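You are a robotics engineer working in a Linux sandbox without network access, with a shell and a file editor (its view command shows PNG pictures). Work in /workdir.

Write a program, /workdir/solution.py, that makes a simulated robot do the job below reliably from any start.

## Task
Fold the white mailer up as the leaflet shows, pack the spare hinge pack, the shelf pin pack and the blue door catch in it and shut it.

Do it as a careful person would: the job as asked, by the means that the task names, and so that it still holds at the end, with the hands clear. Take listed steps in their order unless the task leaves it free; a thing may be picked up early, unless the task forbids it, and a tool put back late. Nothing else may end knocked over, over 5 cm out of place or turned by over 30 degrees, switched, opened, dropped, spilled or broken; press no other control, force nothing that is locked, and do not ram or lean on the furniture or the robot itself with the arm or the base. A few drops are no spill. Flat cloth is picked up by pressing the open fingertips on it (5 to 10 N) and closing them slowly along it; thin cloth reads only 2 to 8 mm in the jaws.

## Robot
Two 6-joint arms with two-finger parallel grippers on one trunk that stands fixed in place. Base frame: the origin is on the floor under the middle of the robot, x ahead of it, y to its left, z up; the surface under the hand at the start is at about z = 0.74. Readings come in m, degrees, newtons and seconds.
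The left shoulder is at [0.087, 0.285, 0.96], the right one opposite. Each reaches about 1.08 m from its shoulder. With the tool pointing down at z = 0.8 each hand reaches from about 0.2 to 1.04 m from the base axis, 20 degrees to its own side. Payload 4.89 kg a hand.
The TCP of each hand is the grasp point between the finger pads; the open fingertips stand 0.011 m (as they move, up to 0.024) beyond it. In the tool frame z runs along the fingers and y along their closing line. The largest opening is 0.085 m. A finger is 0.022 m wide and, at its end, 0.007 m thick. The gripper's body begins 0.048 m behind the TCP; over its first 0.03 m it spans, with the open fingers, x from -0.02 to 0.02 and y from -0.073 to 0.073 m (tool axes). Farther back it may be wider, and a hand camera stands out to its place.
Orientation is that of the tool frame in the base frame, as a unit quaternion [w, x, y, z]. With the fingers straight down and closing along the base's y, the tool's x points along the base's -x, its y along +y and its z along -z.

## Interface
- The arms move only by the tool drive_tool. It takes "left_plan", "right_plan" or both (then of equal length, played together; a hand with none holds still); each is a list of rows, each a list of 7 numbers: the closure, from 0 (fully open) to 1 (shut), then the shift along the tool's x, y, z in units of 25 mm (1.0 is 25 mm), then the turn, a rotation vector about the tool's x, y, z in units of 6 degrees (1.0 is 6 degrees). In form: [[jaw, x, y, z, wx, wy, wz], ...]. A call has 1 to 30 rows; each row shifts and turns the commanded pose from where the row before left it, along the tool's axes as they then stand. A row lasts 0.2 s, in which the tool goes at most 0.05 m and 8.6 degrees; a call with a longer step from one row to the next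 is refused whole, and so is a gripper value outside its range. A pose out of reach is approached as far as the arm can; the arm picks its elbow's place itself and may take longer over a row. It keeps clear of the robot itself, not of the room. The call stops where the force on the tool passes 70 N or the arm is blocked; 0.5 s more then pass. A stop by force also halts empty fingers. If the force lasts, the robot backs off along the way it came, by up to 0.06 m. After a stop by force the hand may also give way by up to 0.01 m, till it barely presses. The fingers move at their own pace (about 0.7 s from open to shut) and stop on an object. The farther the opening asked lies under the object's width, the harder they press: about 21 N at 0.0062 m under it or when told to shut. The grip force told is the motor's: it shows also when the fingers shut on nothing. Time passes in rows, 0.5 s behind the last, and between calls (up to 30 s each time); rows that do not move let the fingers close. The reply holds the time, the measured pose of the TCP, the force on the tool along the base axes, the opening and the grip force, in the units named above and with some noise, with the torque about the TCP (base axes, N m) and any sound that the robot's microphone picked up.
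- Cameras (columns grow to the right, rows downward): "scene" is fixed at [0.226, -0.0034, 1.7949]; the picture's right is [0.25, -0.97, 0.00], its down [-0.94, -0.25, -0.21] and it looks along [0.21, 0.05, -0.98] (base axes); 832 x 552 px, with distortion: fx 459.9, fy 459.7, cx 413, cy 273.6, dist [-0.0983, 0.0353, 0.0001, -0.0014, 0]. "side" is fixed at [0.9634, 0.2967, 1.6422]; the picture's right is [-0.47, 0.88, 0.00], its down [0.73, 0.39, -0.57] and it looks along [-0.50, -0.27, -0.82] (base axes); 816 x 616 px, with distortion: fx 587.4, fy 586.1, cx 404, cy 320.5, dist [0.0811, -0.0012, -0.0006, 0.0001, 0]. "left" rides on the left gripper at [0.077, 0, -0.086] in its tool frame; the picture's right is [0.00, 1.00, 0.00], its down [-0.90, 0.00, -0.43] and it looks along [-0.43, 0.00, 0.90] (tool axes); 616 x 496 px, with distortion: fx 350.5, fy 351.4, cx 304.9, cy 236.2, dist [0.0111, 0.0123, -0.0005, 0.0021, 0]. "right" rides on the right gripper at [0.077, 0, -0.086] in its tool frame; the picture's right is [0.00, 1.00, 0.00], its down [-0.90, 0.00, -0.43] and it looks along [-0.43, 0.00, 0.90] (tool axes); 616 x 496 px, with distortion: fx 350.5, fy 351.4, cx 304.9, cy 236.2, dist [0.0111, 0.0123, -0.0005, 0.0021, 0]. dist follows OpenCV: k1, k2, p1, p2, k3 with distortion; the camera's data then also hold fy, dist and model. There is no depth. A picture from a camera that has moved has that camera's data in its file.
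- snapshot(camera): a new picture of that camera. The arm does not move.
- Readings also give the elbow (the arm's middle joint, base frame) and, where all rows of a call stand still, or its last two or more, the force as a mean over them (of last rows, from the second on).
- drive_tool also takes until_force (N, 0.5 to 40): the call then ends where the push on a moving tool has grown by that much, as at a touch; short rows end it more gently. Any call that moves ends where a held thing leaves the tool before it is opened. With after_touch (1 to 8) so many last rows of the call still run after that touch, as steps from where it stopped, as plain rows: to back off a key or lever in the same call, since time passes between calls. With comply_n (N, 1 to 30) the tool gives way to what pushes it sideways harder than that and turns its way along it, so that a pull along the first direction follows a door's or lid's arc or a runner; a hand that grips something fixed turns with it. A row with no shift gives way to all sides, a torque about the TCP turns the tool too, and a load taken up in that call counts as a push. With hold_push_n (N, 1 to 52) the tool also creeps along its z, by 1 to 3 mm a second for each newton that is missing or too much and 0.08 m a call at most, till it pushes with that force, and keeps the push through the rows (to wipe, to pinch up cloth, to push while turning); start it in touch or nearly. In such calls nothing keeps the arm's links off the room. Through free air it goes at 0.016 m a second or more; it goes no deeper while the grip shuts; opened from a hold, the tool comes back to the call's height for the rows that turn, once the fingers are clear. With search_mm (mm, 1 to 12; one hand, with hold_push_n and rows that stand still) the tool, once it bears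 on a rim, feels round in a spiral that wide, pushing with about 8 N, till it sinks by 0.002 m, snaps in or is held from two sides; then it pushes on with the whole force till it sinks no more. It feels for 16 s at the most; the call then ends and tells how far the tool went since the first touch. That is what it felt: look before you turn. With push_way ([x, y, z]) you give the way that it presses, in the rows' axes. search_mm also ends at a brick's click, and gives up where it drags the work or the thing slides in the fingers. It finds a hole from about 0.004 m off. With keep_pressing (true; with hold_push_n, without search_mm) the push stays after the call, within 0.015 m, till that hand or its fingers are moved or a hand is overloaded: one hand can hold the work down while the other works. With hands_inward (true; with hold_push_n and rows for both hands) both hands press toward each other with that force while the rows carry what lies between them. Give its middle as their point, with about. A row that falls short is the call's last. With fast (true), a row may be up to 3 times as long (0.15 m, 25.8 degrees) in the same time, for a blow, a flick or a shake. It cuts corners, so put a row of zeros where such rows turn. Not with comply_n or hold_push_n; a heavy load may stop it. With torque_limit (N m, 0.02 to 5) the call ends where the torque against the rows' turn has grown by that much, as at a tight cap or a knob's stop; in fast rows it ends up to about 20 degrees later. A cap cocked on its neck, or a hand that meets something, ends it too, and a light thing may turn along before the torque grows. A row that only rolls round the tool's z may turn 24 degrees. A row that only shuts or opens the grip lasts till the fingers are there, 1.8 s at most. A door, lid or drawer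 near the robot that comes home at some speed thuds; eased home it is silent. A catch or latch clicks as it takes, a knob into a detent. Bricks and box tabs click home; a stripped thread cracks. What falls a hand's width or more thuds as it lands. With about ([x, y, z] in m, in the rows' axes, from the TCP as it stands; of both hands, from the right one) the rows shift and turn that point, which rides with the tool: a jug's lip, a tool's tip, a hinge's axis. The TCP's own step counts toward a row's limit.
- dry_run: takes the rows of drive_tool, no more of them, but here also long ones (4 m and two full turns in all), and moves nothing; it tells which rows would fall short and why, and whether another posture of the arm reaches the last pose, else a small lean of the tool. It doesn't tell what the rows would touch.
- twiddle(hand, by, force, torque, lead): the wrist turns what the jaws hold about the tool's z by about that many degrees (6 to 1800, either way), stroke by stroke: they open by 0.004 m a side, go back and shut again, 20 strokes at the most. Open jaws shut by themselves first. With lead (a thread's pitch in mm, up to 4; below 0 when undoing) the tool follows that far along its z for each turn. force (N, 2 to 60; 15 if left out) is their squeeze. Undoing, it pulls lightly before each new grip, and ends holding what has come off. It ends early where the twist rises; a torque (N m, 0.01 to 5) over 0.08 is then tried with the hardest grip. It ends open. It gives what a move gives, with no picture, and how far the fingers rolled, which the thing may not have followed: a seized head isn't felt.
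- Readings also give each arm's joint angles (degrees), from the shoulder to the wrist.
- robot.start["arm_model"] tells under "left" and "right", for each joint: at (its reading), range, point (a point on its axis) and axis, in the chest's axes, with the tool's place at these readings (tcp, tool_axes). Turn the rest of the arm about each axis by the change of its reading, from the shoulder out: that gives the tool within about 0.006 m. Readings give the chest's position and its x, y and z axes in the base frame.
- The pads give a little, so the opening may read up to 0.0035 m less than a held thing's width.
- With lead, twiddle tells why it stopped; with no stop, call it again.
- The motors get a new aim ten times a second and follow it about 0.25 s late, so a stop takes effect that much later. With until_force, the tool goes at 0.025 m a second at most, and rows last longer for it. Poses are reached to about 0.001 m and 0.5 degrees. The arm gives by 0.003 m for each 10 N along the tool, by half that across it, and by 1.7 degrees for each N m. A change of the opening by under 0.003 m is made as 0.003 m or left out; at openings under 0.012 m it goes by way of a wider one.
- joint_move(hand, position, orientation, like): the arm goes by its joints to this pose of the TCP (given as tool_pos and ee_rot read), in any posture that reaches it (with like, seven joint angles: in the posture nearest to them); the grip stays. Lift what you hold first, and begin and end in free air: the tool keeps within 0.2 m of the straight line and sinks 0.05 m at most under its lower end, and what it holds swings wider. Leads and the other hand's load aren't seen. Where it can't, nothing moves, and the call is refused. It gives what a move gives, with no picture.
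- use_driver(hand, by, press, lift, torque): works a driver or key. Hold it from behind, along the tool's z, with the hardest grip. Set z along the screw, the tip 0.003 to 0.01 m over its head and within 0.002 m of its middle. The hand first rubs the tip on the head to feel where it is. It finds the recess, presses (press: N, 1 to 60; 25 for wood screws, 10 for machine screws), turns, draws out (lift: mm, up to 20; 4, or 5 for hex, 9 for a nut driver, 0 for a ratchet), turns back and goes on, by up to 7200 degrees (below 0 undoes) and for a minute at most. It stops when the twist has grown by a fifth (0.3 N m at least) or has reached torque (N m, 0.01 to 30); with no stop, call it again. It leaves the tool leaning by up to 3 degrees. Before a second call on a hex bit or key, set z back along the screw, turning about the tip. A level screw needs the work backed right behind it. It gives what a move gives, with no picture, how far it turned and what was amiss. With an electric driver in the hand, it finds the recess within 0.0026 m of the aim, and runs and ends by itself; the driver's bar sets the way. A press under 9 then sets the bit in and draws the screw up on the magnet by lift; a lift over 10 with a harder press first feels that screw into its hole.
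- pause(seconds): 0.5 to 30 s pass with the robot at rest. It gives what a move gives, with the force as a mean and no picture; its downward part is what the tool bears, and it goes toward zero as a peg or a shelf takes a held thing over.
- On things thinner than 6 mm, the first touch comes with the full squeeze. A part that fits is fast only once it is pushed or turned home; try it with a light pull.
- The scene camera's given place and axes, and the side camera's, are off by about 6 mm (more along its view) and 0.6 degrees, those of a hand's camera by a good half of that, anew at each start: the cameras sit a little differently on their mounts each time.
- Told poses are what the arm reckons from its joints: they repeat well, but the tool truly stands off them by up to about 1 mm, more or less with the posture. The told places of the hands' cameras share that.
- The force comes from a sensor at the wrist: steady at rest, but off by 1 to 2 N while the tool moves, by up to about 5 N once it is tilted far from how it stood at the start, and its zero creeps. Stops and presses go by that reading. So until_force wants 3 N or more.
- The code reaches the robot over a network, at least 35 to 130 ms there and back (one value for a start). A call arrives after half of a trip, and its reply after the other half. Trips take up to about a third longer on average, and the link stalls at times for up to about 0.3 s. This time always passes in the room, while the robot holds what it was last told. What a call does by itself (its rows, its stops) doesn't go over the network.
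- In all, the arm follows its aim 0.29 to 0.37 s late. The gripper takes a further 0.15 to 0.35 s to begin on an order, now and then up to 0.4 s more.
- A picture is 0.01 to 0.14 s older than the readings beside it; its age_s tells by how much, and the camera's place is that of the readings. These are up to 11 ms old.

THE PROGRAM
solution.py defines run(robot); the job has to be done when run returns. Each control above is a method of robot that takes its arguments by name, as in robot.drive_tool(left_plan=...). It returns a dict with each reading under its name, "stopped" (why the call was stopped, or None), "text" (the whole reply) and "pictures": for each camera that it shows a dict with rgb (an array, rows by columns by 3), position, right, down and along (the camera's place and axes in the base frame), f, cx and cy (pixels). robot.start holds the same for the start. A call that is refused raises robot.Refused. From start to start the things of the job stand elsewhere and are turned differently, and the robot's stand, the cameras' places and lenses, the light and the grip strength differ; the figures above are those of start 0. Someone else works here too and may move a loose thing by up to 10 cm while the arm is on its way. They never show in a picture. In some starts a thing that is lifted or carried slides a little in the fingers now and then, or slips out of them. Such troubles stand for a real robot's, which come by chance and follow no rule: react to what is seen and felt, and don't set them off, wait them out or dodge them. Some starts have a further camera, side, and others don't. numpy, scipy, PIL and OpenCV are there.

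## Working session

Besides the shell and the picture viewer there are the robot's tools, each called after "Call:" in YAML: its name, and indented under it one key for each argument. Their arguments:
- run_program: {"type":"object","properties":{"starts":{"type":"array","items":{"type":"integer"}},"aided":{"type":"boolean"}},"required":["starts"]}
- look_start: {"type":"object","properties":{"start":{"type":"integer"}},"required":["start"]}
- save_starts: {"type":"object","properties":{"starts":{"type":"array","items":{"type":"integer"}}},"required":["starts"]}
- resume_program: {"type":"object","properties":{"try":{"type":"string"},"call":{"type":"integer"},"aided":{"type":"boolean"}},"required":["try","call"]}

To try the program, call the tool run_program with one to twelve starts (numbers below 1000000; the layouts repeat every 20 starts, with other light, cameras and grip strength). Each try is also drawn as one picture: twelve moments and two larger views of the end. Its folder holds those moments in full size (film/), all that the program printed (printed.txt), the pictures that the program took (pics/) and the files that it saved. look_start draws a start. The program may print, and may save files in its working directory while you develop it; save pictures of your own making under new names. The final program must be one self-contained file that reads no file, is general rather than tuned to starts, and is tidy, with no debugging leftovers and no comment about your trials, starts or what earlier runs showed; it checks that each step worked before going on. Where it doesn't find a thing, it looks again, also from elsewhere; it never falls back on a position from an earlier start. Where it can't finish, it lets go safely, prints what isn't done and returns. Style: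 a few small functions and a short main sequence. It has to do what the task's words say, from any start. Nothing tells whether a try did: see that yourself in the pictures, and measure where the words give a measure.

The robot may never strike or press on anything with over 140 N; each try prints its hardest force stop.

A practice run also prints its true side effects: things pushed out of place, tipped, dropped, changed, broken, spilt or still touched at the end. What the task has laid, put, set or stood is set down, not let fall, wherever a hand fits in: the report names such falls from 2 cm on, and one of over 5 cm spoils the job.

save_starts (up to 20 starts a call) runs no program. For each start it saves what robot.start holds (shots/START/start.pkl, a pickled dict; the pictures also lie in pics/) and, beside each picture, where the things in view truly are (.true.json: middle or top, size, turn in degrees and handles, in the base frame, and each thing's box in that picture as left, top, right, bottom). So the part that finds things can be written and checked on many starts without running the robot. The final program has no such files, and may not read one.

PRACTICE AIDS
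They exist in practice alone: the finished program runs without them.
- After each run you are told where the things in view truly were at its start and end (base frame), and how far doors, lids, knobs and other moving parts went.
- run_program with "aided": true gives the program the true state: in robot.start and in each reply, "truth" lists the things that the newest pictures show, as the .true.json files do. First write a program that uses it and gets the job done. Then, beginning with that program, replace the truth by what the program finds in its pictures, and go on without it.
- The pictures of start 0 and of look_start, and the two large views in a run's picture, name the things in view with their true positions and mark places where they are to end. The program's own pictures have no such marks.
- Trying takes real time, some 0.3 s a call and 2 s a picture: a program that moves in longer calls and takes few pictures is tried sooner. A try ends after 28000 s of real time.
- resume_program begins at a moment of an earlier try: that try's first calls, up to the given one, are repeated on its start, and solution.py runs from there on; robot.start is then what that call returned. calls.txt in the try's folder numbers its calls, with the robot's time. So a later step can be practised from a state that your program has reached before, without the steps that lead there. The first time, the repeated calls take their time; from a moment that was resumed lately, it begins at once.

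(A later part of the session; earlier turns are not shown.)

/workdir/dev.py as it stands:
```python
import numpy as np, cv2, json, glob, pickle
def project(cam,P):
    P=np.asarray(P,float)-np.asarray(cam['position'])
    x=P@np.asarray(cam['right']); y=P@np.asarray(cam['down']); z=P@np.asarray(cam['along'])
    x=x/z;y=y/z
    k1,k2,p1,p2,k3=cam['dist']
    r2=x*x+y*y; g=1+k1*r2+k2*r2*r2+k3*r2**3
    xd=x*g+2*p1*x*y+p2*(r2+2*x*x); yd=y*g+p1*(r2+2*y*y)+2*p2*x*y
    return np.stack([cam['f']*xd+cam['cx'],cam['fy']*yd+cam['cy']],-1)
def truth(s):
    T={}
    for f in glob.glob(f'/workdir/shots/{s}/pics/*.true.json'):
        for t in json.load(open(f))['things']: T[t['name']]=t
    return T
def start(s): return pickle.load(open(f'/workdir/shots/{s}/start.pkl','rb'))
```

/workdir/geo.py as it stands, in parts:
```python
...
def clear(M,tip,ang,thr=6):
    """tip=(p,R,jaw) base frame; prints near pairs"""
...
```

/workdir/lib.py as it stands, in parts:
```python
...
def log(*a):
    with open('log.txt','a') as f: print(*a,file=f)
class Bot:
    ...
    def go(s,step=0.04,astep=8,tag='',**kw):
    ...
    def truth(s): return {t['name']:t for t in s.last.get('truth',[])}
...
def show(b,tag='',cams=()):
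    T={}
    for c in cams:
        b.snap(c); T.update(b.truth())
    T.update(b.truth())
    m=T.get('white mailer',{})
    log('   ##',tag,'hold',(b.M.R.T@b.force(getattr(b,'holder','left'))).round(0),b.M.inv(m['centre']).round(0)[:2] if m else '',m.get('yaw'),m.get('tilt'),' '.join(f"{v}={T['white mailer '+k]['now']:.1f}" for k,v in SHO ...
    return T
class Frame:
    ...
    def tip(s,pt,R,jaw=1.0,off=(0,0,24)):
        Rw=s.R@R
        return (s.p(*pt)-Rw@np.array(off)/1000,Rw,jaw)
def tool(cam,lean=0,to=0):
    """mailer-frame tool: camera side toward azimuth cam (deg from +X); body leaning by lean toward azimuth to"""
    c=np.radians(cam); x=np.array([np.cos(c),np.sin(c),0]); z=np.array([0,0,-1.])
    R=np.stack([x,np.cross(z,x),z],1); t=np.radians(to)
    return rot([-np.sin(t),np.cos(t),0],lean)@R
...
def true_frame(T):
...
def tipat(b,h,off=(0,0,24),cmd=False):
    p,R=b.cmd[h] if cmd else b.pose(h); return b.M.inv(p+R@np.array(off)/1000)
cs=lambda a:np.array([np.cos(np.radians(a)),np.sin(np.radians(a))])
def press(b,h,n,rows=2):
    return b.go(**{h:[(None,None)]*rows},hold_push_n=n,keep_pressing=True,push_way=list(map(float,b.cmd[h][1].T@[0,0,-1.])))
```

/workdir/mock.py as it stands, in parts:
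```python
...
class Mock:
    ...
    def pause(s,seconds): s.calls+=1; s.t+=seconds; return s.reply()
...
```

View /workdir/runs/016_start0/film.png

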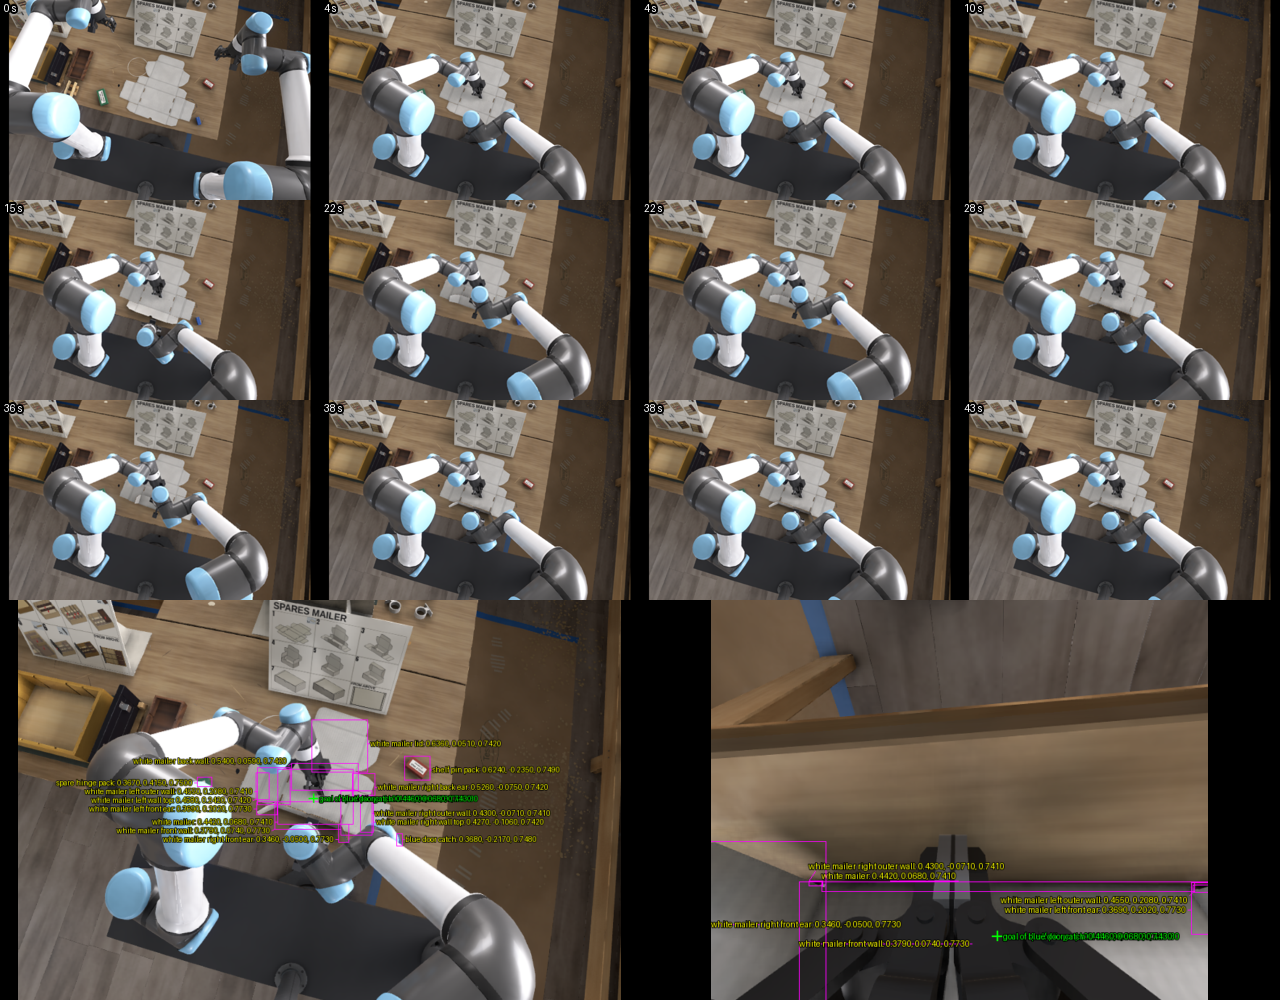

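```bash
cd /workdir
cat > /tmp/scan.py <<'EOF'
import sys; sys.path.insert(0,'/workdir')
from lib import *; import geo
M=Frame(0.5,0,-90)
for F in (0,87):
  for pt in ((-100,-55),(-98,-40)):
    for cam in (-90,0,180,90):
      for lean,to in ((40,180),(45,180),(55,180),(45,200),(55,200),(45,225)):
        t=M.tip((*pt,3+9*np.sin(np.radians(lean))),tool(cam,lean,to))
        r=[geo.clear(M,t,dict(F=F,B=B,lid=6,Lwing=0),thr=5) for B in (120,137)]
        r=' | '.join(' '.join(x for x in q.split() if not x.startswith('pad-base') and not x.startswith('pad-table') and not x.startswith('pad-Low')) for q in r)
        if len(r)<25: print(F,pt,cam,lean,to,r)
EOF
python3 /tmp/scan.py
```

```text
(no output)
```

```bash
cd /workdir && sed -i 's/if len(r)<25: //' /tmp/scan.py && python3 /tmp/scan.py | awk 'NR<=24'
```

```text
0 (-100, -55) -90 40 180 pad-F:2 pad-Lfe:3 cam-Lwing:1 | pad-F:2 pad-Lfe:3 link-Lwing:-1 palm-Lwing:-1
0 (-100, -55) -90 45 180 pad-F:2 pad-Lfe:3 | pad-F:2 pad-Lfe:3 link-Lwing:-1 palm-Lwing:-1
0 (-100, -55) -90 55 180 pad-F:2 pad-Lfe:3 | pad-F:2 pad-Lfe:3 link-Lwing:-1 palm-Lwing:-0
0 (-100, -55) -90 45 200 pad-F:0 pad-Lfe:3 | pad-F:0 pad-Lfe:3 link-Lwing:-0 palm-Lwing:-1
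0 (-100, -55) -90 55 200 pad-F:1 pad-Lfe:3 link-Lfe:5 | pad-F:1 pad-Lfe:3 link-Lfe:5 link-Lwing:4
0 (-100, -55) -90 45 225 pad-F:1 pad-Lfe:3 | pad-F:1 pad-Lfe:3 cam-Lwing:2
0 (-100, -55) 0 40 180 pad-F:4 pad-Lfe:5 link-Lwing:5 cam-Lwing:2 | pad-F:4 pad-Lfe:5 link-Lwing:-1 palm-Lwing:-1
0 (-100, -55) 0 45 180 pad-F:4 pad-Lfe:4 cam-Lwing:4 | pad-F:4 pad-Lfe:4 link-Lwing:-0 palm-Lwing:0
0 (-100, -55) 0 55 180 pad-F:4 pad-Lfe:3 | pad-F:4 pad-Lfe:3
0 (-100, -55) 0 45 200 pad-F:4 pad-Lfe:1 | pad-F:4 pad-Lfe:1 link-Lwing:-0 palm-Lwing:-0
0 (-100, -55) 0 55 200 pad-F:3 pad-Lfe:0 | pad-F:3 pad-Lfe:0 link-Lwing:4
0 (-100, -55) 0 45 225 pad-F:2 pad-Lfe:0 | pad-F:2 cam-tuck:-1 pad-Lfe:0 link-Lwing:-1 palm-Lwing:3
0 (-100, -55) 180 40 180 pad-F:4 pad-Lfe:5 link-Lwing:5 cam-Lwing:5 | pad-F:4 pad-Lfe:5 link-Lwing:-1 palm-Lwing:-1 cam-Lwing:-1
0 (-100, -55) 180 45 180 pad-F:4 pad-Lfe:4 | pad-F:4 pad-Lfe:4 link-Lwing:-0 palm-Lwing:0 cam-Lwing:-0
0 (-100, -55) 180 55 180 pad-F:4 pad-Lfe:3 cam-Liw:-0 cam-table:1 | pad-F:4 pad-Lfe:3 cam-Lwing:5 cam-Liw:-0 cam-table:1
0 (-100, -55) 180 45 200 pad-F:4 pad-Lfe:1 | pad-F:4 pad-Lfe:1 link-Lwing:-0 palm-Lwing:-0 cam-Lwing:0
0 (-100, -55) 180 55 200 pad-F:3 pad-Lfe:0 cam-table:1 | pad-F:3 pad-Lfe:0 link-Lwing:4 cam-table:1
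0 (-100, -55) 180 45 225 pad-F:2 pad-Lfe:0 | pad-F:2 pad-Lfe:0 link-Lwing:-1 palm-Lwing:3
0 (-100, -55) 90 40 180 pad-F:2 pad-Lfe:3 | pad-F:2 pad-Lfe:3 link-Lwing:-1 palm-Lwing:-1
0 (-100, -55) 90 45 180 pad-F:2 pad-Lfe:3 | pad-F:2 pad-Lfe:3 link-Lwing:-1 palm-Lwing:-1
0 (-100, -55) 90 55 180 pad-F:2 pad-Lfe:3 | pad-F:2 pad-Lfe:3 link-Lwing:-1 palm-Lwing:-0
0 (-100, -55) 90 45 200 pad-F:0 pad-Lfe:3 | pad-F:0 pad-Lfe:3 link-Lwing:-0 palm-Lwing:-1
0 (-100, -55) 90 55 200 pad-F:1 pad-Lfe:3 link-Lfe:5 | pad-F:1 pad-Lfe:3 link-Lfe:5 link-Lwing:4
0 (-100, -55) 90 45 225 pad-F:1 pad-Lfe:3 | pad-F:1 pad-Lfe:3
```

```bash
cd /workdir && cat > solution.py <<'EOF'
import sys,os,time
sys.path.insert(0,'/workdir')
from lib import *
E=(-11,0,24)
def tipz(w): return 24.2-57.15*(1-np.sqrt(1-((w/2-5)/57.15)**2))
def plane(M,hinge,az,flip=0):
    hinge=np.array(hinge,float); out=cs(az); E=(11 if flip else -11,0,24)
    def P(r,z,lean=0): return M.tip((*(hinge+out*r),z),tool(az+180*flip,lean,az),1.0,E)
    P.r=lambda b,h:(tipat(b,h,E)[:2]-hinge)@out
    return P
def setup(b,M,P,R,hold,RL,N):
    b.go(left=[M.tip((*hold,60),RL),M.tip((*hold,12),RL)],right=[P(R+12,60),P(R+6,4)],step=0.048)
    show(b,'',('scene',))
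    b.go(left=M.tip((*hold,5),RL),step=0.008); press(b,'left',N)
    b.go(right=P(R+6,-4),step=0.003,until_force=3); z0=tipat(b,'right',E)[2]; log('z0',z0)
    b.go(right=P(R+6,z0+0.6)); b.go(right=P(R-8,z0+0.6),step=0.003,until_force=4)
    r0=P.r(b,'right'); log('r0',r0-R); return r0,z0+0.6
def front(b,M):
    P=plane(M,(30,-66.4),-90); r0,z0=setup(b,M,P,63,(20,22),tool(180,35,135),35)
    A=lambda a,d:P(r0-63+(63-d)*cs(a)[0],z0+(63-d)*cs(a)[1])
    b.go(right=[A(0,10),A(0,10),A(4,10),A(8,10),A(12,10)]+[A(a,10) for a in (17,22,27,33,39)]+[A(a,9) for a in (46,54,62,70,80,90)],step=0.012); show(b)
    P=plane(M,(30,-66.4+4),-90)
    def S(a):
        t=np.array([0,1.5])+45*cs(a)+1.5*cs(a-90)
        return P(*t)
    b.go(right=[S(a) for a in (105,120,135)],step=0.025); show(b)
    for t in (0,4,8,16,30):
        if t: b.go(right=[S(a) for a in (100,120,135)],step=0.04); b.last=b.r.pause(seconds=t); show(b)
        b.go(right=[S(a) for a in (110,85,50)],step=0.045); show(b)
def back(b,M):
    P=plane(M,(120,66.4),90,1); R=181; r0,z0=setup(b,M,P,R,(85,20),tool(-90,35,200),30)
    A=lambda a,d:P(r0-R+63*cs(a)[0]+(R-63-d)*cs(a+min(a*.8,8))[0],z0+63*cs(a)[1]+(R-63-d)*cs(a+min(a*.8,8))[1]+min(a,8)*.4)
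    b.go(right=[A(0,4),A(0,4)]+[A(a,4) for a in (2,4,7,10,14,18)],step=0.02); show(b)
    b.go(right=[A(a,5) for a in (23,28,33,38,44,50)],step=0.025); show(b)
    b.go(right=[A(a,5) for a in (40,30)]+[A(25,-20)],step=0.045); show(b,'',('scene',))
def chain(b,M):
    P=plane(M,(174.6,0),0); R=65.4; r0,z0=setup(b,M,P,R,(-10,0),tool(-90,30,180),30)
    A=lambda a,d:P(r0-R+(R-d)*cs(a)[0],z0+(R-d)*cs(a)[1])
    b.go(right=[A(0,9),A(0,9)]+[A(a,9) for a in (3,6,10,14,20,26,32,38,46,54,62,70,80,90,100)],step=0.012); show(b)
    dx=-3
    def G(x,z,lean,w=0,y=None): return M.tip((x+dx,0,z),tool(-90,lean,0),1-w/85,(0,w/2+6.5 if y is None else y,tipz(w)))
    b.go(right=[P(50,70),G(245,65,35),G(235,14,35)],step=0.04); T=show(b,'',('scene',))
    b.go(right=[G(191,14,35)],step=0.015); show(b)
    C=lambda a,l=35,r=84:G(108.3+r*cs(a)[0],1.5+r*cs(a)[1],l)
    b.go(right=[C(a) for a in (13,18,25,32,40)],step=0.015); show(b)
    b.go(right=[C(a) for a in (50,60,70,80,90,100)],step=0.02); show(b,'',('scene',))
    b.go(right=[G(78,76,30,20),G(64,68,25,42)],step=0.01); show(b)
    O=lambda z,lean,w:G(110.5,z,lean,w,-w/2)
    b.go(right=[O(38,15,42),O(20,5,38)],step=0.01); show(b,'',('scene',))
    b.go(right=[O(15,0,28),O(15,0,18),O(15,0,10),O(15,0,2),O(15,0,2)],step=0.01); show(b); log(b.last['text'][-300:])
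    b.go(right=[G(105,15,0,40,0),G(105,15,0,40,0),G(105,100,0,40,0)],step=0.03); show(b,'',('scene','right'))
def run(robot):
    b=Bot(robot); t0=time.time(); log(time.ctime())
    M=b.M=true_frame(b.truth()); k=round(M.yaw)
    if k==-96: front(b,M)
    elif k==-77: back(b,M)
    else: chain(b,M)
    log(time.time()-t0)
EOF
python3 mock.py 0 13 19
```

```text
start 0 ok; calls 22 time 84
start 13 ok; calls 11 time 14
start 19 ok; calls 21 time 28
```

Call:
run_program:
  starts: [0,13,19]
  aided: true

```text
start 0: the program ran to its end; ended at 87 s after 22 calls; force stops 0; side effects: spares box is still touched; picture: runs/017_start0/film.png
truly, at the start (base frame, m): white mailer middle [0.435, 0.068, 0.741], turned -96.0 degrees; spare hinge pack middle [0.367, 0.415, 0.75], turned -146.0 degrees; white mailer inside top [0.439, 0.068, 0.743], turned -96.0 degrees; shelf pin pack middle [0.624, -0.235, 0.749], turned 66.0 degrees; blue door catch middle [0.368, -0.217, 0.748], turned 28.0 degrees; white mailer right lid wing middle [0.619, -0.071, 0.741], turned to 0.0 degrees (shut 90.0, open 0.0); white mailer right back ear middle [0.519, -0.075, 0.741], turned to 0.0 degrees (shut 90.0, open 0.0); white mailer left lid wing middle [0.642, 0.169, 0.741], turned to 0.0 degrees (shut 90.0, open 0.0); white mailer left back ear middle [0.545, 0.193, 0.741], turned to 0.0 degrees (shut 90.0, open 0.0); white mailer left inner wall middle [0.456, 0.276, 0.741], turned to 0.0 degrees (shut 90.0, open 0.0); top tray middle [0.55, 0.64, 0.755], turned -90.0 degrees; white mailer right inner wall middle [0.415, -0.14, 0.741], turned to 0.0 degrees (shut 90.0, open 0.0); white mailer right wall top middle [0.418, -0.106, 0.741], turned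 to 0.0 degrees (shut 90.0, open 0.0); white mailer left wall top middle [0.452, 0.242, 0.741], turned to 0.0 degrees (shut 90.0, open 0.0); mailer leaflet middle [0.88, 0.112, 0.873], turned -89.0 degrees; white mailer right outer wall middle [0.422, -0.071, 0.741], turned to 0.0 degrees (shut 90.0, open 0.0)
truly, at the end (base frame, m): white mailer middle [0.442, 0.068, 0.741], turned -95.0 degrees; spare hinge pack middle [0.367, 0.415, 0.75], turned -146.0 degrees; white mailer inside top [0.446, 0.067, 0.743], turned -95.0 degrees; shelf pin pack middle [0.624, -0.235, 0.749], turned 66.0 degrees; blue door catch middle [0.368, -0.217, 0.748], turned 28.0 degrees; white mailer front wall middle [0.344, 0.076, 0.743], turned to 3.3 degrees (shut 90.0, open 0.0); white mailer back wall middle [0.539, 0.059, 0.742], turned to 0.0 degrees (shut 90.0, open 0.0); white mailer right front ear middle [0.334, -0.059, 0.743], turned to 0.0 degrees (shut 90.0, open 0.0); white mailer right outer wall middle [0.43, -0.072, 0.742], turned to 0.1 degrees (shut 90.0, open 0.0); white mailer right back ear middle [0.527, -0.075, 0.742], turned to 0.1 degrees (shut 90.0, open 0.0); white mailer left outer wall middle [0.453, 0.207, 0.742], turned to 0.0 degrees (shut 90.0, open 0.0); white mailer left back ear middle [0.549, 0.194, 0.742], turned to 0.0 degrees (shut 90.0, open 0.0); white mailer lid middle [0.635, 0.052, 0.742], turned to -0.0 degrees (shut 90.0, open 0.0); white mailer right wall top middle [0.427, -0.107, 0.742], turned to -0.0 degrees (shut 90.0, open 0.0); white mailer left front ear middle [0.356, 0.21, 0.743], turned to 0.0 degrees (shut 90.0, open 0.0); white mailer left wall top middle [0.456, 0.242, 0.742], turned to -0.0 degrees (shut 90.0, open 0.0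)
truly, parts that move: white mailer right lid wing turns from 90 (shut) to 0 (open) degrees: 0 at the start, 0 to 0 on the way, 0 at the end; white mailer right back ear turns from 90 (shut) to 0 (open) degrees: 0 at the start, 0 to 0.1 on the way, 0.1 at the end; white mailer left lid wing turns from 90 (shut) to 0 (open) degrees: 0 at the start, 0 to 0 on the way, 0 at the end; white mailer left back ear turns from 90 (shut) to 0 (open) degrees: 0 at the start, 0 to 0 on the way, 0 at the end; white mailer left inner wall turns from 90 (shut) to 0 (open) degrees: 0 at the start, 0 to 0 on the way, 0 at the end; white mailer right inner wall turns from 90 (shut) to 0 (open) degrees: 0 at the start, 0 to 0 on the way, 0 at the end; white mailer right wall top turns from 90 (shut) to 0 (open) degrees: 0 at the start, 0 to 0 on the way, -0 at the end; white mailer left wall top turns from 90 (shut) to 0 (open) degrees: 0 at the start, 0 to 0 on the way, -0 at the end

start 13: the program ran to its end; ended at 15 s after 11 calls; force stops 0; side effects: spares box is still touched; picture: runs/017_start13/film.png
truly, at the start (base frame, m): white mailer middle [0.463, -0.03, 0.741], turned -77.0 degrees; spare hinge pack middle [0.442, 0.337, 0.75], turned 79.0 degrees; white mailer inside top [0.467, -0.029, 0.743], turned -77.0 degrees; shelf pin pack middle [0.493, -0.359, 0.749], turned -178.0 degrees; blue door catch middle [0.691, -0.301, 0.748], turned 123.0 degrees; white mailer right inner wall middle [0.509, -0.234, 0.741], turned to 0.0 degrees (shut 90.0, open 0.0); white mailer left back ear middle [0.527, 0.123, 0.741], turned to 0.0 degrees (shut 90.0, open 0.0); white mailer right wall top middle [0.501, -0.2, 0.741], turned to 0.0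 degrees (shut 90.0, open 0.0); white mailer left lid wing middle [0.627, 0.131, 0.741], turned to 0.0 degrees (shut 90.0, open 0.0); white mailer left inner wall middle [0.417, 0.174, 0.741], turned to 0.0 degrees (shut 90.0, open 0.0); white mailer left wall top middle [0.424, 0.141, 0.741], turned to 0.0 degrees (shut 90.0, open 0.0); white mailer left outer wall middle [0.432, 0.107, 0.741], turned to 0.0 degrees (shut 90.0, open 0.0); white mailer right back ear middle [0.587, -0.14, 0.741], turned to 0.0 degrees (shut 90.0, open 0.0); white mailer right outer wall middle [0.493, -0.166, 0.741], turned to 0.0 degrees (shut 90.0, open 0.0); white mailer right lid wing middle [0.68, -0.104, 0.741], turned to 0.0 degrees (shut 90.0, open 0.0); white mailer back wall middle [0.558, -0.008, 0.741], turned to -0.0 degrees (shut 90.0, open 0.0)
truly, at the end (base frame, m): white mailer middle [0.463, -0.03, 0.741], turned -77.0 degrees; spare hinge pack middle [0.442, 0.337, 0.75], turned 79.0 degrees; white mailer inside top [0.467, -0.029, 0.743], turned -77.0 degrees; shelf pin pack middle [0.493, -0.359, 0.749], turned -178.0 degrees; blue door catch middle [0.691, -0.301, 0.748], turned 123.0 degrees; white mailer right outer wall middle [0.494, -0.167, 0.741], turned to 0.0 degrees (shut 90.0, open 0.0); white mailer right back ear middle [0.587, -0.14, 0.742], turned to 0.0 degrees (shut 90.0, open 0.0); white mailer right wall top middle [0.501, -0.201, 0.742], turned to -0.0 degrees (shut 90.0, open 0.0); white mailer back wall middle [0.558, -0.008, 0.741], turned to -0.0 degrees (shut 90.0, open 0.0); white mailer right front ear middle [0.398, -0.183, 0.742], turned to 0.0 degrees (shut 90.0, open 0.0); white mailer front wall middle [0.367, -0.052, 0.742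], turned to 0.0 degrees (shut 90.0, open 0.0); white mailer right lid wing middle [0.68, -0.104, 0.742], turned to 0.8 degrees (shut 90.0, open 0.0); white mailer right inner wall middle [0.509, -0.234, 0.742], turned to -0.0 degrees (shut 90.0, open 0.0); white mailer tuck flap middle [0.743, 0.033, 0.742], turned to -0.5 degrees (shut 90.0, open 0.0); white mailer lid middle [0.652, 0.013, 0.742], turned to 0.2 degrees (shut 90.0, open 0.0); mailer leaflet middle [0.934, -0.055, 0.873], turned -90.0 degrees
truly, parts that move: white mailer right inner wall turns from 90 (shut) to 0 (open) degrees: 0 at the start, 0 to 0 on the way, -0 at the end; white mailer left back ear turns from 90 (shut) to 0 (open) degrees: 0 at the start, 0 to 0 on the way, 0 at the end; white mailer right wall top turns from 90 (shut) to 0 (open) degrees: 0 at the start, 0 to 0 on the way, -0 at the end; white mailer left lid wing turns from 90 (shut) to 0 (open) degrees: 0 at the start, 0 to 0 on the way, 0 at the end; white mailer left inner wall turns from 90 (shut) to 0 (open) degrees: 0 at the start, 0 to 0 on the way, 0 at the end; white mailer left wall top turns from 90 (shut) to 0 (open) degrees: 0 at the start, 0 to 0 on the way, 0 at the end; white mailer left outer wall turns from 90 (shut) to 0 (open) degrees: 0 at the start, 0 to 0 on the way, -0 at the end; white mailer right back ear turns from 90 (shut) to 0 (open) degrees: 0 at the start, 0 to 0 on the way, 0 at the end

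start 19: the program ran to its end; ended at 29 s after 21 calls; force stops 0; side effects: spares box is still touched; picture: runs/017_start19/film.png
truly, at the start (base frame, m): white mailer middle [0.555, 0.095, 0.741], turned -106.0 degrees; spare hinge pack middle [0.737, 0.363, 0.75], turned -36.0 degrees; white mailer inside top [0.559, 0.094, 0.743], turned -106.0 degrees; shelf pin pack middle [0.774, -0.231, 0.749], turned -20.0 degrees; blue door catch middle [0.435, -0.214, 0.748], turned -51.0 degrees; white mailer left front ear middle [0.5, 0.251, 0.741], turned to -0.0 degrees (shut 90.0, open 0.0); white mailer left outer wall middle [0.594, 0.229, 0.741], turned to 0.0 degrees (shut 90.0, open 0.0); white mailer left wall top middle [0.604, 0.263, 0.741], turned to 0.0 degrees (shut 90.0, open 0.0); white mailer left inner wall middle [0.614, 0.295, 0.741], turned to 0.0 degrees (shut 90.0, open 0.0); white mailer left back ear middle [0.686, 0.197, 0.741], turned to 0.0 degrees (shut 90.0, open 0.0); white mailer front wall middle [0.461, 0.122, 0.741], turned to 0.0 degrees (shut 90.0, open 0.0); white mailer right lid wing middle [0.709, -0.076, 0.741], turned to 0.0 degrees (shut 90.0, open 0.0); white mailer right back ear middle [0.61, -0.062, 0.741], turned to 0.0 degrees (shut 90.0, open 0.0); white mailer back wall middle [0.649, 0.067, 0.741], turned to -0.0 degrees (shut 90.0, open 0.0); white mailer right inner wall middle [0.496, -0.106, 0.741], turned to 0.0 degrees (shut 90.0, open 0.0); white mailer right wall top middle [0.506, -0.073, 0.741], turned to 0.0 degrees (shut 90.0, open 0.0)
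truly, at the end (base frame, m): white mailer middle [0.557, 0.099, 0.741], turned -106.0 degrees; spare hinge pack middle [0.737, 0.363, 0.75], turned -36.0 degrees; white mailer inside top [0.561, 0.098, 0.743], turned -106.0 degrees; shelf pin pack middle [0.774, -0.231, 0.749], turned -20.0 degrees; blue door catch middle [0.435, -0.214, 0.748], turned -51.0 degrees; white mailer front wall middle [0.463, 0.127, 0.742], turned to 0.0 degrees (shut 90.0, open 0.0); white mailer back wall middle [0.651, 0.071, 0.741], turned to 0.0 degrees (shut 90.0, open 0.0); white mailer left outer wall middle [0.597, 0.234, 0.742], turned to 0.0 degrees (shut 90.0, open 0.0); white mailer right outer wall middle [0.517, -0.035, 0.742], turned to 0.2 degrees (shut 90.0, open 0.0); white mailer right inner wall middle [0.501, -0.092, 0.765], turned to 47.8 degrees (shut 90.0, open 0.0); white mailer right wall top middle [0.508, -0.068, 0.742], turned to -0.4 degrees (shut 90.0, open 0.0); white mailer left front ear middle [0.503, 0.256, 0.742], turned to 0.0 degrees (shut 90.0, open 0.0); white mailer left back ear middle [0.688, 0.201, 0.742], turned to 0.0 degrees (shut 90.0, open 0.0); white mailer left wall top middle [0.607, 0.267, 0.742], turned to -0.0 degrees (shut 90.0, open 0.0); white mailer right back ear middle [0.612, -0.057, 0.742], turned to 0.0 degrees (shut 90.0, open 0.0); white mailer right front ear middle [0.426, -0.003, 0.742], turned to 0.0 degrees (shut 90.0, open 0.0)
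truly, parts that move: white mailer left front ear turns from 90 (shut) to 0 (open) degrees: -0 at the start, -0 to -0 on the way, 0 at the end; white mailer left outer wall turns from 90 (shut) to 0 (open) degrees: 0 at the start, 0 to 0 on the way, 0 at the end; white mailer left wall top turns from 90 (shut) to 0 (open) degrees: 0 at the start, 0 to 0 on the way, -0 at the end; white mailer left inner wall turns from 90 (shut) to 0 (open) degrees: 0 at the start, 0 to 0 on the way, 0 at the end; white mailer left back ear turns from 90 (shut) to 0 (open) degrees: 0 at the start, 0 to 0 on the way, 0 at the end; white mailer front wall turns from 90 (shut) to 0 (open) degrees: 0 at the start, 0 to 0 on the way, 0 at the end; white mailer right lid wing turns from 90 (shut) to 0 (open) degrees: 0 at the start, 0 to 0 on the way, 0 at the end; white mailer right back ear turns from 90 (shut) to 0 (open) degrees: 0 at the start, 0 to 0 on the way, 0 at the end
```

```bash
cd /workdir; for d in runs/017_*; do echo $d; cat $d/log.txt; done
```

```text
runs/017_start0
Mon Dec 28 07:42:11 2026
[1]  l t=3.8 e=0.6 a=0.2 F=-0.3 2.2 -1.1 w=0 
[1]  r t=3.8 e=0.7 a=0.3 F=-0.2 0.5 0.1 w=0 
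   ##  hold [-0.  2. -1.] [ 0. -1.] -96.0 0 
[3]  l t=4.7 e=2.8 a=0.2 F=-0.5 -0.1 7.5 w=0 
[4]  l t=5.8 e=2.0 a=0.6 F=-0.7 -4.9 32.6 w=0 
[5]  r t=7.2 e=3.9 a=0.3 F=0.2 0.1 0.3 w=0 STOP stopped in row 3 (right hand): the force on the tool changed by as muc
z0 -0.2977404835364794
[6]  r t=8.1 e=0.6 a=0.5 F=-0.1 -0.2 0.1 w=0 
[7]  r t=9.5 e=7.4 a=0.5 F=-0.2 -0.3 -0.2 w=0 STOP stopped in row 5 (right hand): the force on the tool changed by as muc
r0 -0.5840978944812036
[8]  r t=13.4 e=1.0 a=0.3 F=-0.4 -0.1 -0.4 w=0 
   ##  hold [-4.  4. 36.] [-0.  6.] -95.0 0 F=3.2
[9]  r t=14.8 e=0.6 a=0.3 F=0.3 -0.1 -0.1 w=0 
   ##  hold [-4.  5. 36.] [-0.  6.] -95.0 0 F=3.2
[10]  r t=16.1 e=0.5 a=0.4 F=-0.0 0.2 0.0 w=0 
   ##  hold [-4.  5. 36.] [-0.  6.] -95.0 0 F=3.2
[11]  r t=17.3 e=0.3 a=0.3 F=-0.6 -0.4 -0.1 w=0 
   ##  hold [-4.  4. 36.] [-0.  6.] -95.0 0 F=3.2
[12]  r t=23.2 e=0.7 a=0.4 F=0.6 0.2 -0.3 w=0 
   ##  hold [-4.  5. 35.] [-0.  6.] -95.0 0 F=3.2
[13]  r t=24.5 e=0.4 a=0.3 F=0.2 -0.4 -0.1 w=0 
   ##  hold [-4.  4. 36.] [-0.  6.] -95.0 0 F=3.3
[14]  r t=34.3 e=0.9 a=0.4 F=-0.3 0.1 0.1 w=0 
   ##  hold [-4.  4. 36.] [-0.  6.] -95.0 0 F=3.3
[15]  r t=35.6 e=0.6 a=0.3 F=-0.1 -0.4 -0.1 w=0 
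   ##  hold [-4.  4. 36.] [-0.  6.] -95.0 0 F=3.3
[16]  r t=53.5 e=1.0 a=0.4 F=0.0 -0.3 -0.2 w=0 
   ##  hold [-4.  4. 36.] [-0.  6.] -95.0 0 F=3.3
[17]  r t=54.8 e=0.3 a=0.3 F=0.2 -0.1 0.0 w=0 
   ##  hold [-3.  3. 36.] [-0.  6.] -95.0 0 F=3.3
[18]  r t=86.6 e=0.9 a=0.4 F=-0.5 -0.1 -0.1 w=0 
   ##  hold [-3.  4. 36.] [-0.  6.] -95.0 0 F=3.3
309.39588952064514
runs/017_start13
Mon Dec 28 07:42:12 2026
[1]  l t=2.7 e=0.4 a=0.1 F=-0.3 -0.8 -0.1 w=0 
[1]  r t=2.7 e=0.7 a=0.4 F=-0.1 0.1 0.7 w=0 
   ##  hold [-0. -1. -0.] [0. 0.] -77.0 0 
[3]  l t=3.6 e=1.7 a=0.2 F=-0.7 -1.2 3.6 w=0 
[4]  l t=4.7 e=0.6 a=0.9 F=-4.0 -3.2 23.1 w=0 
[5]  r t=6.1 e=4.3 a=0.4 F=-0.5 0.1 0.1 w=0 STOP stopped in row 3 (right hand): the force on the tool changed by as muc
z0 0.3049454638572869
[6]  r t=6.9 e=0.6 a=0.5 F=-0.5 0.0 0.1 w=0 
[7]  r t=8.5 e=7.4 a=0.4 F=1.6 1.6 0.1 w=0 STOP stopped in row 5 (right hand): the force on the tool changed by as muc
r0 -0.6589430783921557
[8]  r t=11.6 e=0.8 a=0.3 F=0.0 0.1 -0.4 w=0 
   ##  hold [-5. -3. 30.] [0. 0.] -77.0 0 tuck=-0.5 Rwing=0.8
[9]  r t=13.4 e=1.7 a=0.4 F=-0.0 0.4 -0.3 w=0 
   ##  hold [-5. -3. 30.] [0. 0.] -77.0 0 Rwing=0.8
[10]  r t=14.7 e=1.5 a=0.2 F=0.3 -0.5 0.2 w=0 
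   ##  hold [-5. -4. 30.] [0. 0.] -77.0 0 tuck=-0.5 Rwing=0.8
70.5275342464447
runs/017_start19
Mon Dec 28 07:42:08 2026
[1]  l t=3.1 e=0.4 a=0.2 F=2.6 1.6 1.4 w=0 
[1]  r t=3.1 e=0.1 a=0.2 F=0.8 -0.2 0.3 w=0 
   ##  hold [3. 2. 1.] [-0.  0.] -106.0 0 
[3]  l t=4.1 e=0.4 a=0.2 F=2.9 1.1 4.3 w=0 
[4]  l t=5.2 e=1.2 a=0.5 F=4.0 -3.5 25.6 w=0 
[5]  r t=6.5 e=4.1 a=0.3 F=0.1 0.0 -0.1 w=0 STOP stopped in row 3 (right hand): the force on the tool changed by as muc
z0 -0.021817120431921744
[6]  r t=7.4 e=0.5 a=0.4 F=-0.0 -0.6 -0.4 w=0 
[7]  r t=8.9 e=7.2 a=0.4 F=0.4 -0.2 0.1 w=0 STOP stopped in row 5 (right hand): the force on the tool changed by as muc
r0 -0.8274945518006689
[8]  r t=13.0 e=5.5 a=0.8 F=0.6 -1.2 10.5 w=0 
   ##  hold [-3. -5. 30.] [-6.  1.] -106.0 0 Rwt=2.1 Riw=98.8
[9]  r t=16.9 e=0.3 a=0.4 F=0.8 0.1 -2.4 w=0 
   ##  hold [-3. -6. 30.] [-5.  1.] -106.0 0 Rwt=1.3 Riw=47.6
[11]  r t=18.2 e=3.0 a=0.3 F=6.0 -0.5 3.9 w=0 
   ##  hold [-4. -5. 30.] [-5.  1.] -106.0 0 Riw=60.4
[12]  r t=20.8 e=1.0 a=0.4 F=2.3 -0.8 -2.8 w=0 
   ##  hold [-4. -5. 30.] [-5.  1.] -106.0 0 Row=11.8 Rwt=6.3 Riw=76.0
[13]  r t=22.6 e=1.3 a=0.5 F=1.1 0.5 -3.2 w=0 
   ##  hold [-4. -5. 30.] [-5.  1.] -106.0 0 Rwt=-0.4 Riw=47.8
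[15]  r t=24.2 e=0.7 a=0.6 F=0.6 -0.7 -2.2 w=42 
   ##  hold [-3. -5. 30.] [-5.  1.] -106.0 0 Rwt=-0.4 Riw=47.8
[16]  r t=25.9 e=1.4 a=0.4 F=0.3 -0.0 -0.5 w=38 
   ##  hold [-4. -5. 30.] [-5.  1.] -106.0 0 Rwt=-0.4 Riw=47.8
[18]  r t=27.6 e=1.4 a=0.5 F=-0.3 -0.5 -0.5 w=2 
   ##  hold [-4. -5. 30.] [-5.  1.] -106.0 0 Rwt=-0.4 Riw=47.8
asp_force: 0.0
right_joint angles: [29.2, 34.9, 0.0, 102.4, 137.2, 90.0, 45.1]
right_elbow: [0.2689, -0.2959, 1.3091]
right joints allow a turn about the tool's z of: [130.0, -220.0]
chest position: [-0.0004, 0.0002, 0.96]
chest axes: [[1.0, 0.0, 0.0006], [0.0, 1.0, -0.0001], [-0.0006, 0.0001, 1.0]]
[19]  r t=29.3 e=1.2 a=0.4 F=0.5 0.3 -0.4 w=40 
   ##  hold [-4. -5. 29.] [-5.  1.] -106.0 0 Rwt=-0.4 Riw=47.8
147.7395613193512
```

```bash
cd /workdir
cat > lib2.py <<'EOF'
from lib import *
def tipz(w): return 24.2-57.15*(1-np.sqrt(1-((w/2-5)/57.15)**2))
MX=np.diag([-1.,1,1]); MY=np.diag([1.,-1,1])
class Side:
    """mailer frame seen from one side; s=-1 mirrors X and swaps hands"""
    def __init__(o,b,s): o.b=b; o.s=s; o.work,o.other=('right','left') if s>0 else ('left','right')
    def pose(o,pt,R,gap=0,at=(0,0)):
        if o.s<0: pt=(-pt[0],pt[1],pt[2]); R=MX@R@MY; at=(at[0],-at[1])
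        return o.b.M.tip(pt,R,1-gap/85,(*at,tipz(gap)))
    def go(o,work=None,other=None,**kw):
        return o.b.go(**{h:w for h,w in ((o.work,work),(o.other,other)) if w is not None},**kw)
    def tip(o,at=(0,0),h=None): return tipat(o.b,h or o.work,(at[0],at[1]*o.s,24))*[o.s,1,1]
    def force(o,h=None): return o.b.M.R.T@o.b.force(h or o.work)*[o.s,1,1]
    def shift(o,dx,dy): o.b.M.o=o.b.M.p(dx*o.s,dy,0)
def lowest(R,gap=0):
    return 11*abs(R[2,0])+(gap/2+6.5)*abs(R[2,1])
def hold(S,xy,R,N,work=None,z=3,top=70):
    z+=lowest(R)
    S.go(work,[S.pose((*xy,top),R),S.pose((*xy,z+6),R)],step=0.048)
    S.go(None,S.pose((*xy,z-3),R),step=0.009); press(S.b,S.other,N)
def pry(S,hinge,az,R,end,flip=False,N=20):
    out=cs(az); hinge=np.array(hinge,float); T=tool(az+180*flip); at=(11 if flip else -11,0)
    P=lambda r,z:S.pose((*(hinge+out*r),z),T,0,at)
    f0=S.force(); S.go([P(R+7,4),P(R+6,-0.8),P(R-4,-0.8),P(R-13,-0.8),P(R-13,-0.8)],step=0.03); r=R-13
    for k in range(2):
        n=(S.force()-f0)[:2]@out; log('N',n,S.tip(at)[2])
        if n>N-3: break
        r-=min(8,(N-n)/2); S.go([P(r,-0.8)]*2)
    r1=(S.tip(at)[:2]-hinge)@out; c=r1-r; S.shift(*(out*(r1-R))); log('shift',r1-R,'c',c)
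    A=lambda a:P(*((R-np.interp(a,[0,30,90],[c,c,3.5]))*cs(a)+[0,np.interp(a,[0,40],[-0.8,1.5])]))
    S.go([A(a) for a in (4,9,15,22,30,38,46,54,63,72,81,90,100,110) if a<=end])
    return P
def fix(b,cams=('scene',)):
    T=show(b,'',cams)
    if 'white mailer' in T: b.M=true_frame(T)
    return T
EOF
cat > solution.py <<'EOF'
import sys,os,time
sys.path.insert(0,'/workdir')
from lib2 import *
def front(b):
    S=Side(b,1); T=tool(-90)
    hold(S,(20,22),tool(180,35,135),45,[S.pose((30,-150,70),T),S.pose((30,-148,10),T)])
    P=pry(S,(30,-66.4),-90,63,90); T=fix(b)
    if T['white mailer front wall']['now']<60: return
    W=lambda a:P(*(np.array([0,1.5])+45*cs(a)+1.5*cs(a-90)))
    S.go([W(a) for a in (105,120,135)],step=0.025); show(b)
    for t in (0,4,8,16,25):
        if t: S.go([W(a) for a in (100,120,135)],step=0.04); b.last=b.r.pause(seconds=t); show(b)
        S.go([W(a) for a in (110,85,50)],step=0.045); show(b)
def back(b):
    S=Side(b,1); T=tool(-90)
    hold(S,(-10,170),tool(180,35,215),45,[S.pose((0,336,70),T),S.pose((0,335,10),T)])
    P=pry(S,(0,259.1),90,57,90,True); show(b)
    S.go([P(45,75),S.pose((0,272,85),T)],step=0.04); fix(b)
    H=tool(180,35,200); G=lambda y,z,l=0,w=0:S.pose((20,y,z),tool(0,l,-90),w)
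    hold(S,(-40,0),H,25,[G(272,85,0,80),G(270,20,0,80)],top=40)
    S.go([G(266,20,0,55),G(262,20,0,30),G(259.1,20,0,10),G(259.1,20,0,0),G(259.1,20,0,0)]); show(b)
    def C(a):
        l=np.interp(a,[60,135],[0,25]); v=np.array([66.5,1.5])+194*cs(a)+18.5*cs(90+l); return G(*v,l)
    S.go([C(a) for a in range(6,61,6)]); show(b)
    S.go([C(a) for a in (68,76,84,90)]); show(b,'',('scene',))
    S.go([C(a) for a in (80,68,55,45)],step=0.048)
    hold(S,(-205,10),tool(180,30,180),25,top=30); show(b)
    S.go([C(a) for a in range(55,136,10)],step=0.048); show(b,'',('scene',))
    b.last=b.r.pause(seconds=8); show(b)
    S.go([C(a) for a in (125,112,100,88)],step=0.048); show(b)
    p,R,j=C(88); S.go([(p,R,0.3),(p,R,0.0),(p+[0,0,0.06],R,0.0)]); show(b,'',('scene',))
def chain(b):
    S=Side(b,1); T=tool(0)
    hold(S,(-10,0),tool(-90,30,180),35,[S.pose((259,0,70),T),S.pose((258,0,10),T)])
    P=pry(S,(178,0),0,62,110,N=15); show(b)
    G=lambda x,z,l=0,w=0,y=0:S.pose((x,0,z),tool(-90,l,0),w,(0,y))
    S.go([P(10,80),G(190,90,0,80),G(188,24,0,80)],step=0.045); fix(b)
    S.go([G(184,24,0,55),G(181,24,0,30),G(178,24,0,10),G(178,24),G(178,24)]); show(b)
    C=lambda a:G(*(np.array([108.3,24])+70.5*cs(a)))
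    S.go([C(a) for a in range(10,91,10)]); show(b)
    p,R,j=C(90); S.go([G(120,94,0,30),G(140,88,0,60),G(160,88,0,70),G(160,150,0,70)],step=0.03); show(b,'',('scene',))
    L=lambda x,z,l,w=0:G(x,z,l,w,w/2+6.5); O=lambda x,z,l,w:G(x,z,l,w,-w/2)
    S.go([L(200,140,15),L(195,32,15),L(160,32,15)],step=0.04); show(b)
    S.go([L(150,42,15),L(135,52,20),L(118,62,25)],step=0.012); show(b)
    S.go([O(130,62,35,15),O(135,48,35,45),O(122,44,35,45),O(110.5,42,33,45)],step=0.012); show(b,'',('scene',))
    S.go([O(110.5,38,15,42),O(110.5,20,5,38)],step=0.01); show(b)
    S.go([O(110.5,15,0,w) for w in (28,18,10,2,2)],step=0.01); show(b); log([l for l in b.last['text'].split('\n') if 'sound' in l or 'hear' in l])
    S.go([G(105,15,0,40),G(105,15,0,40),G(105,100,0,40)],step=0.03); show(b,'',('scene','right'))
def run(robot):
    b=Bot(robot); t0=time.time(); log(time.ctime())
    M=b.M=true_frame(b.truth()); k=round(M.yaw)
    if k==-96: front(b)
    elif k==-77: back(b)
    else: chain(b)
    log(time.time()-t0)
EOF
sed -i "s/if T\['white mailer front wall'\]\['now'\]<60: return/if T.get('white mailer front wall',{}).get('now',90)<60 and 'mock' not in os.getcwd(): return/" solution.py
python3 mock.py 0 13 19
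```

```text
start 0 ok; calls 22 time 79
start 13 ok; calls 26 time 44
start 19 ok; calls 22 time 33
```

```bash
cd /workdir && python3 - <<'EOF'
s=open('lib2.py').read()
s=s.replace("""    S.go(work,[S.pose((*xy,top),R),S.pose((*xy,z+6),R)],step=0.048)""","""    up=[(S.b.cmd[S.other][0]+[0,0,0.03],None)] if S.tip(h=S.other)[2]<20 else []
    S.go(([(None,None)]*len(up)+work) if work else None,up+[S.pose((*xy,top),R),S.pose((*xy,z+6),R)],step=0.048)""")
open('lib2.py','w').write(s)
EOF
python3 mock.py 13
```

```text
start 13 ok; calls 26 time 44
```

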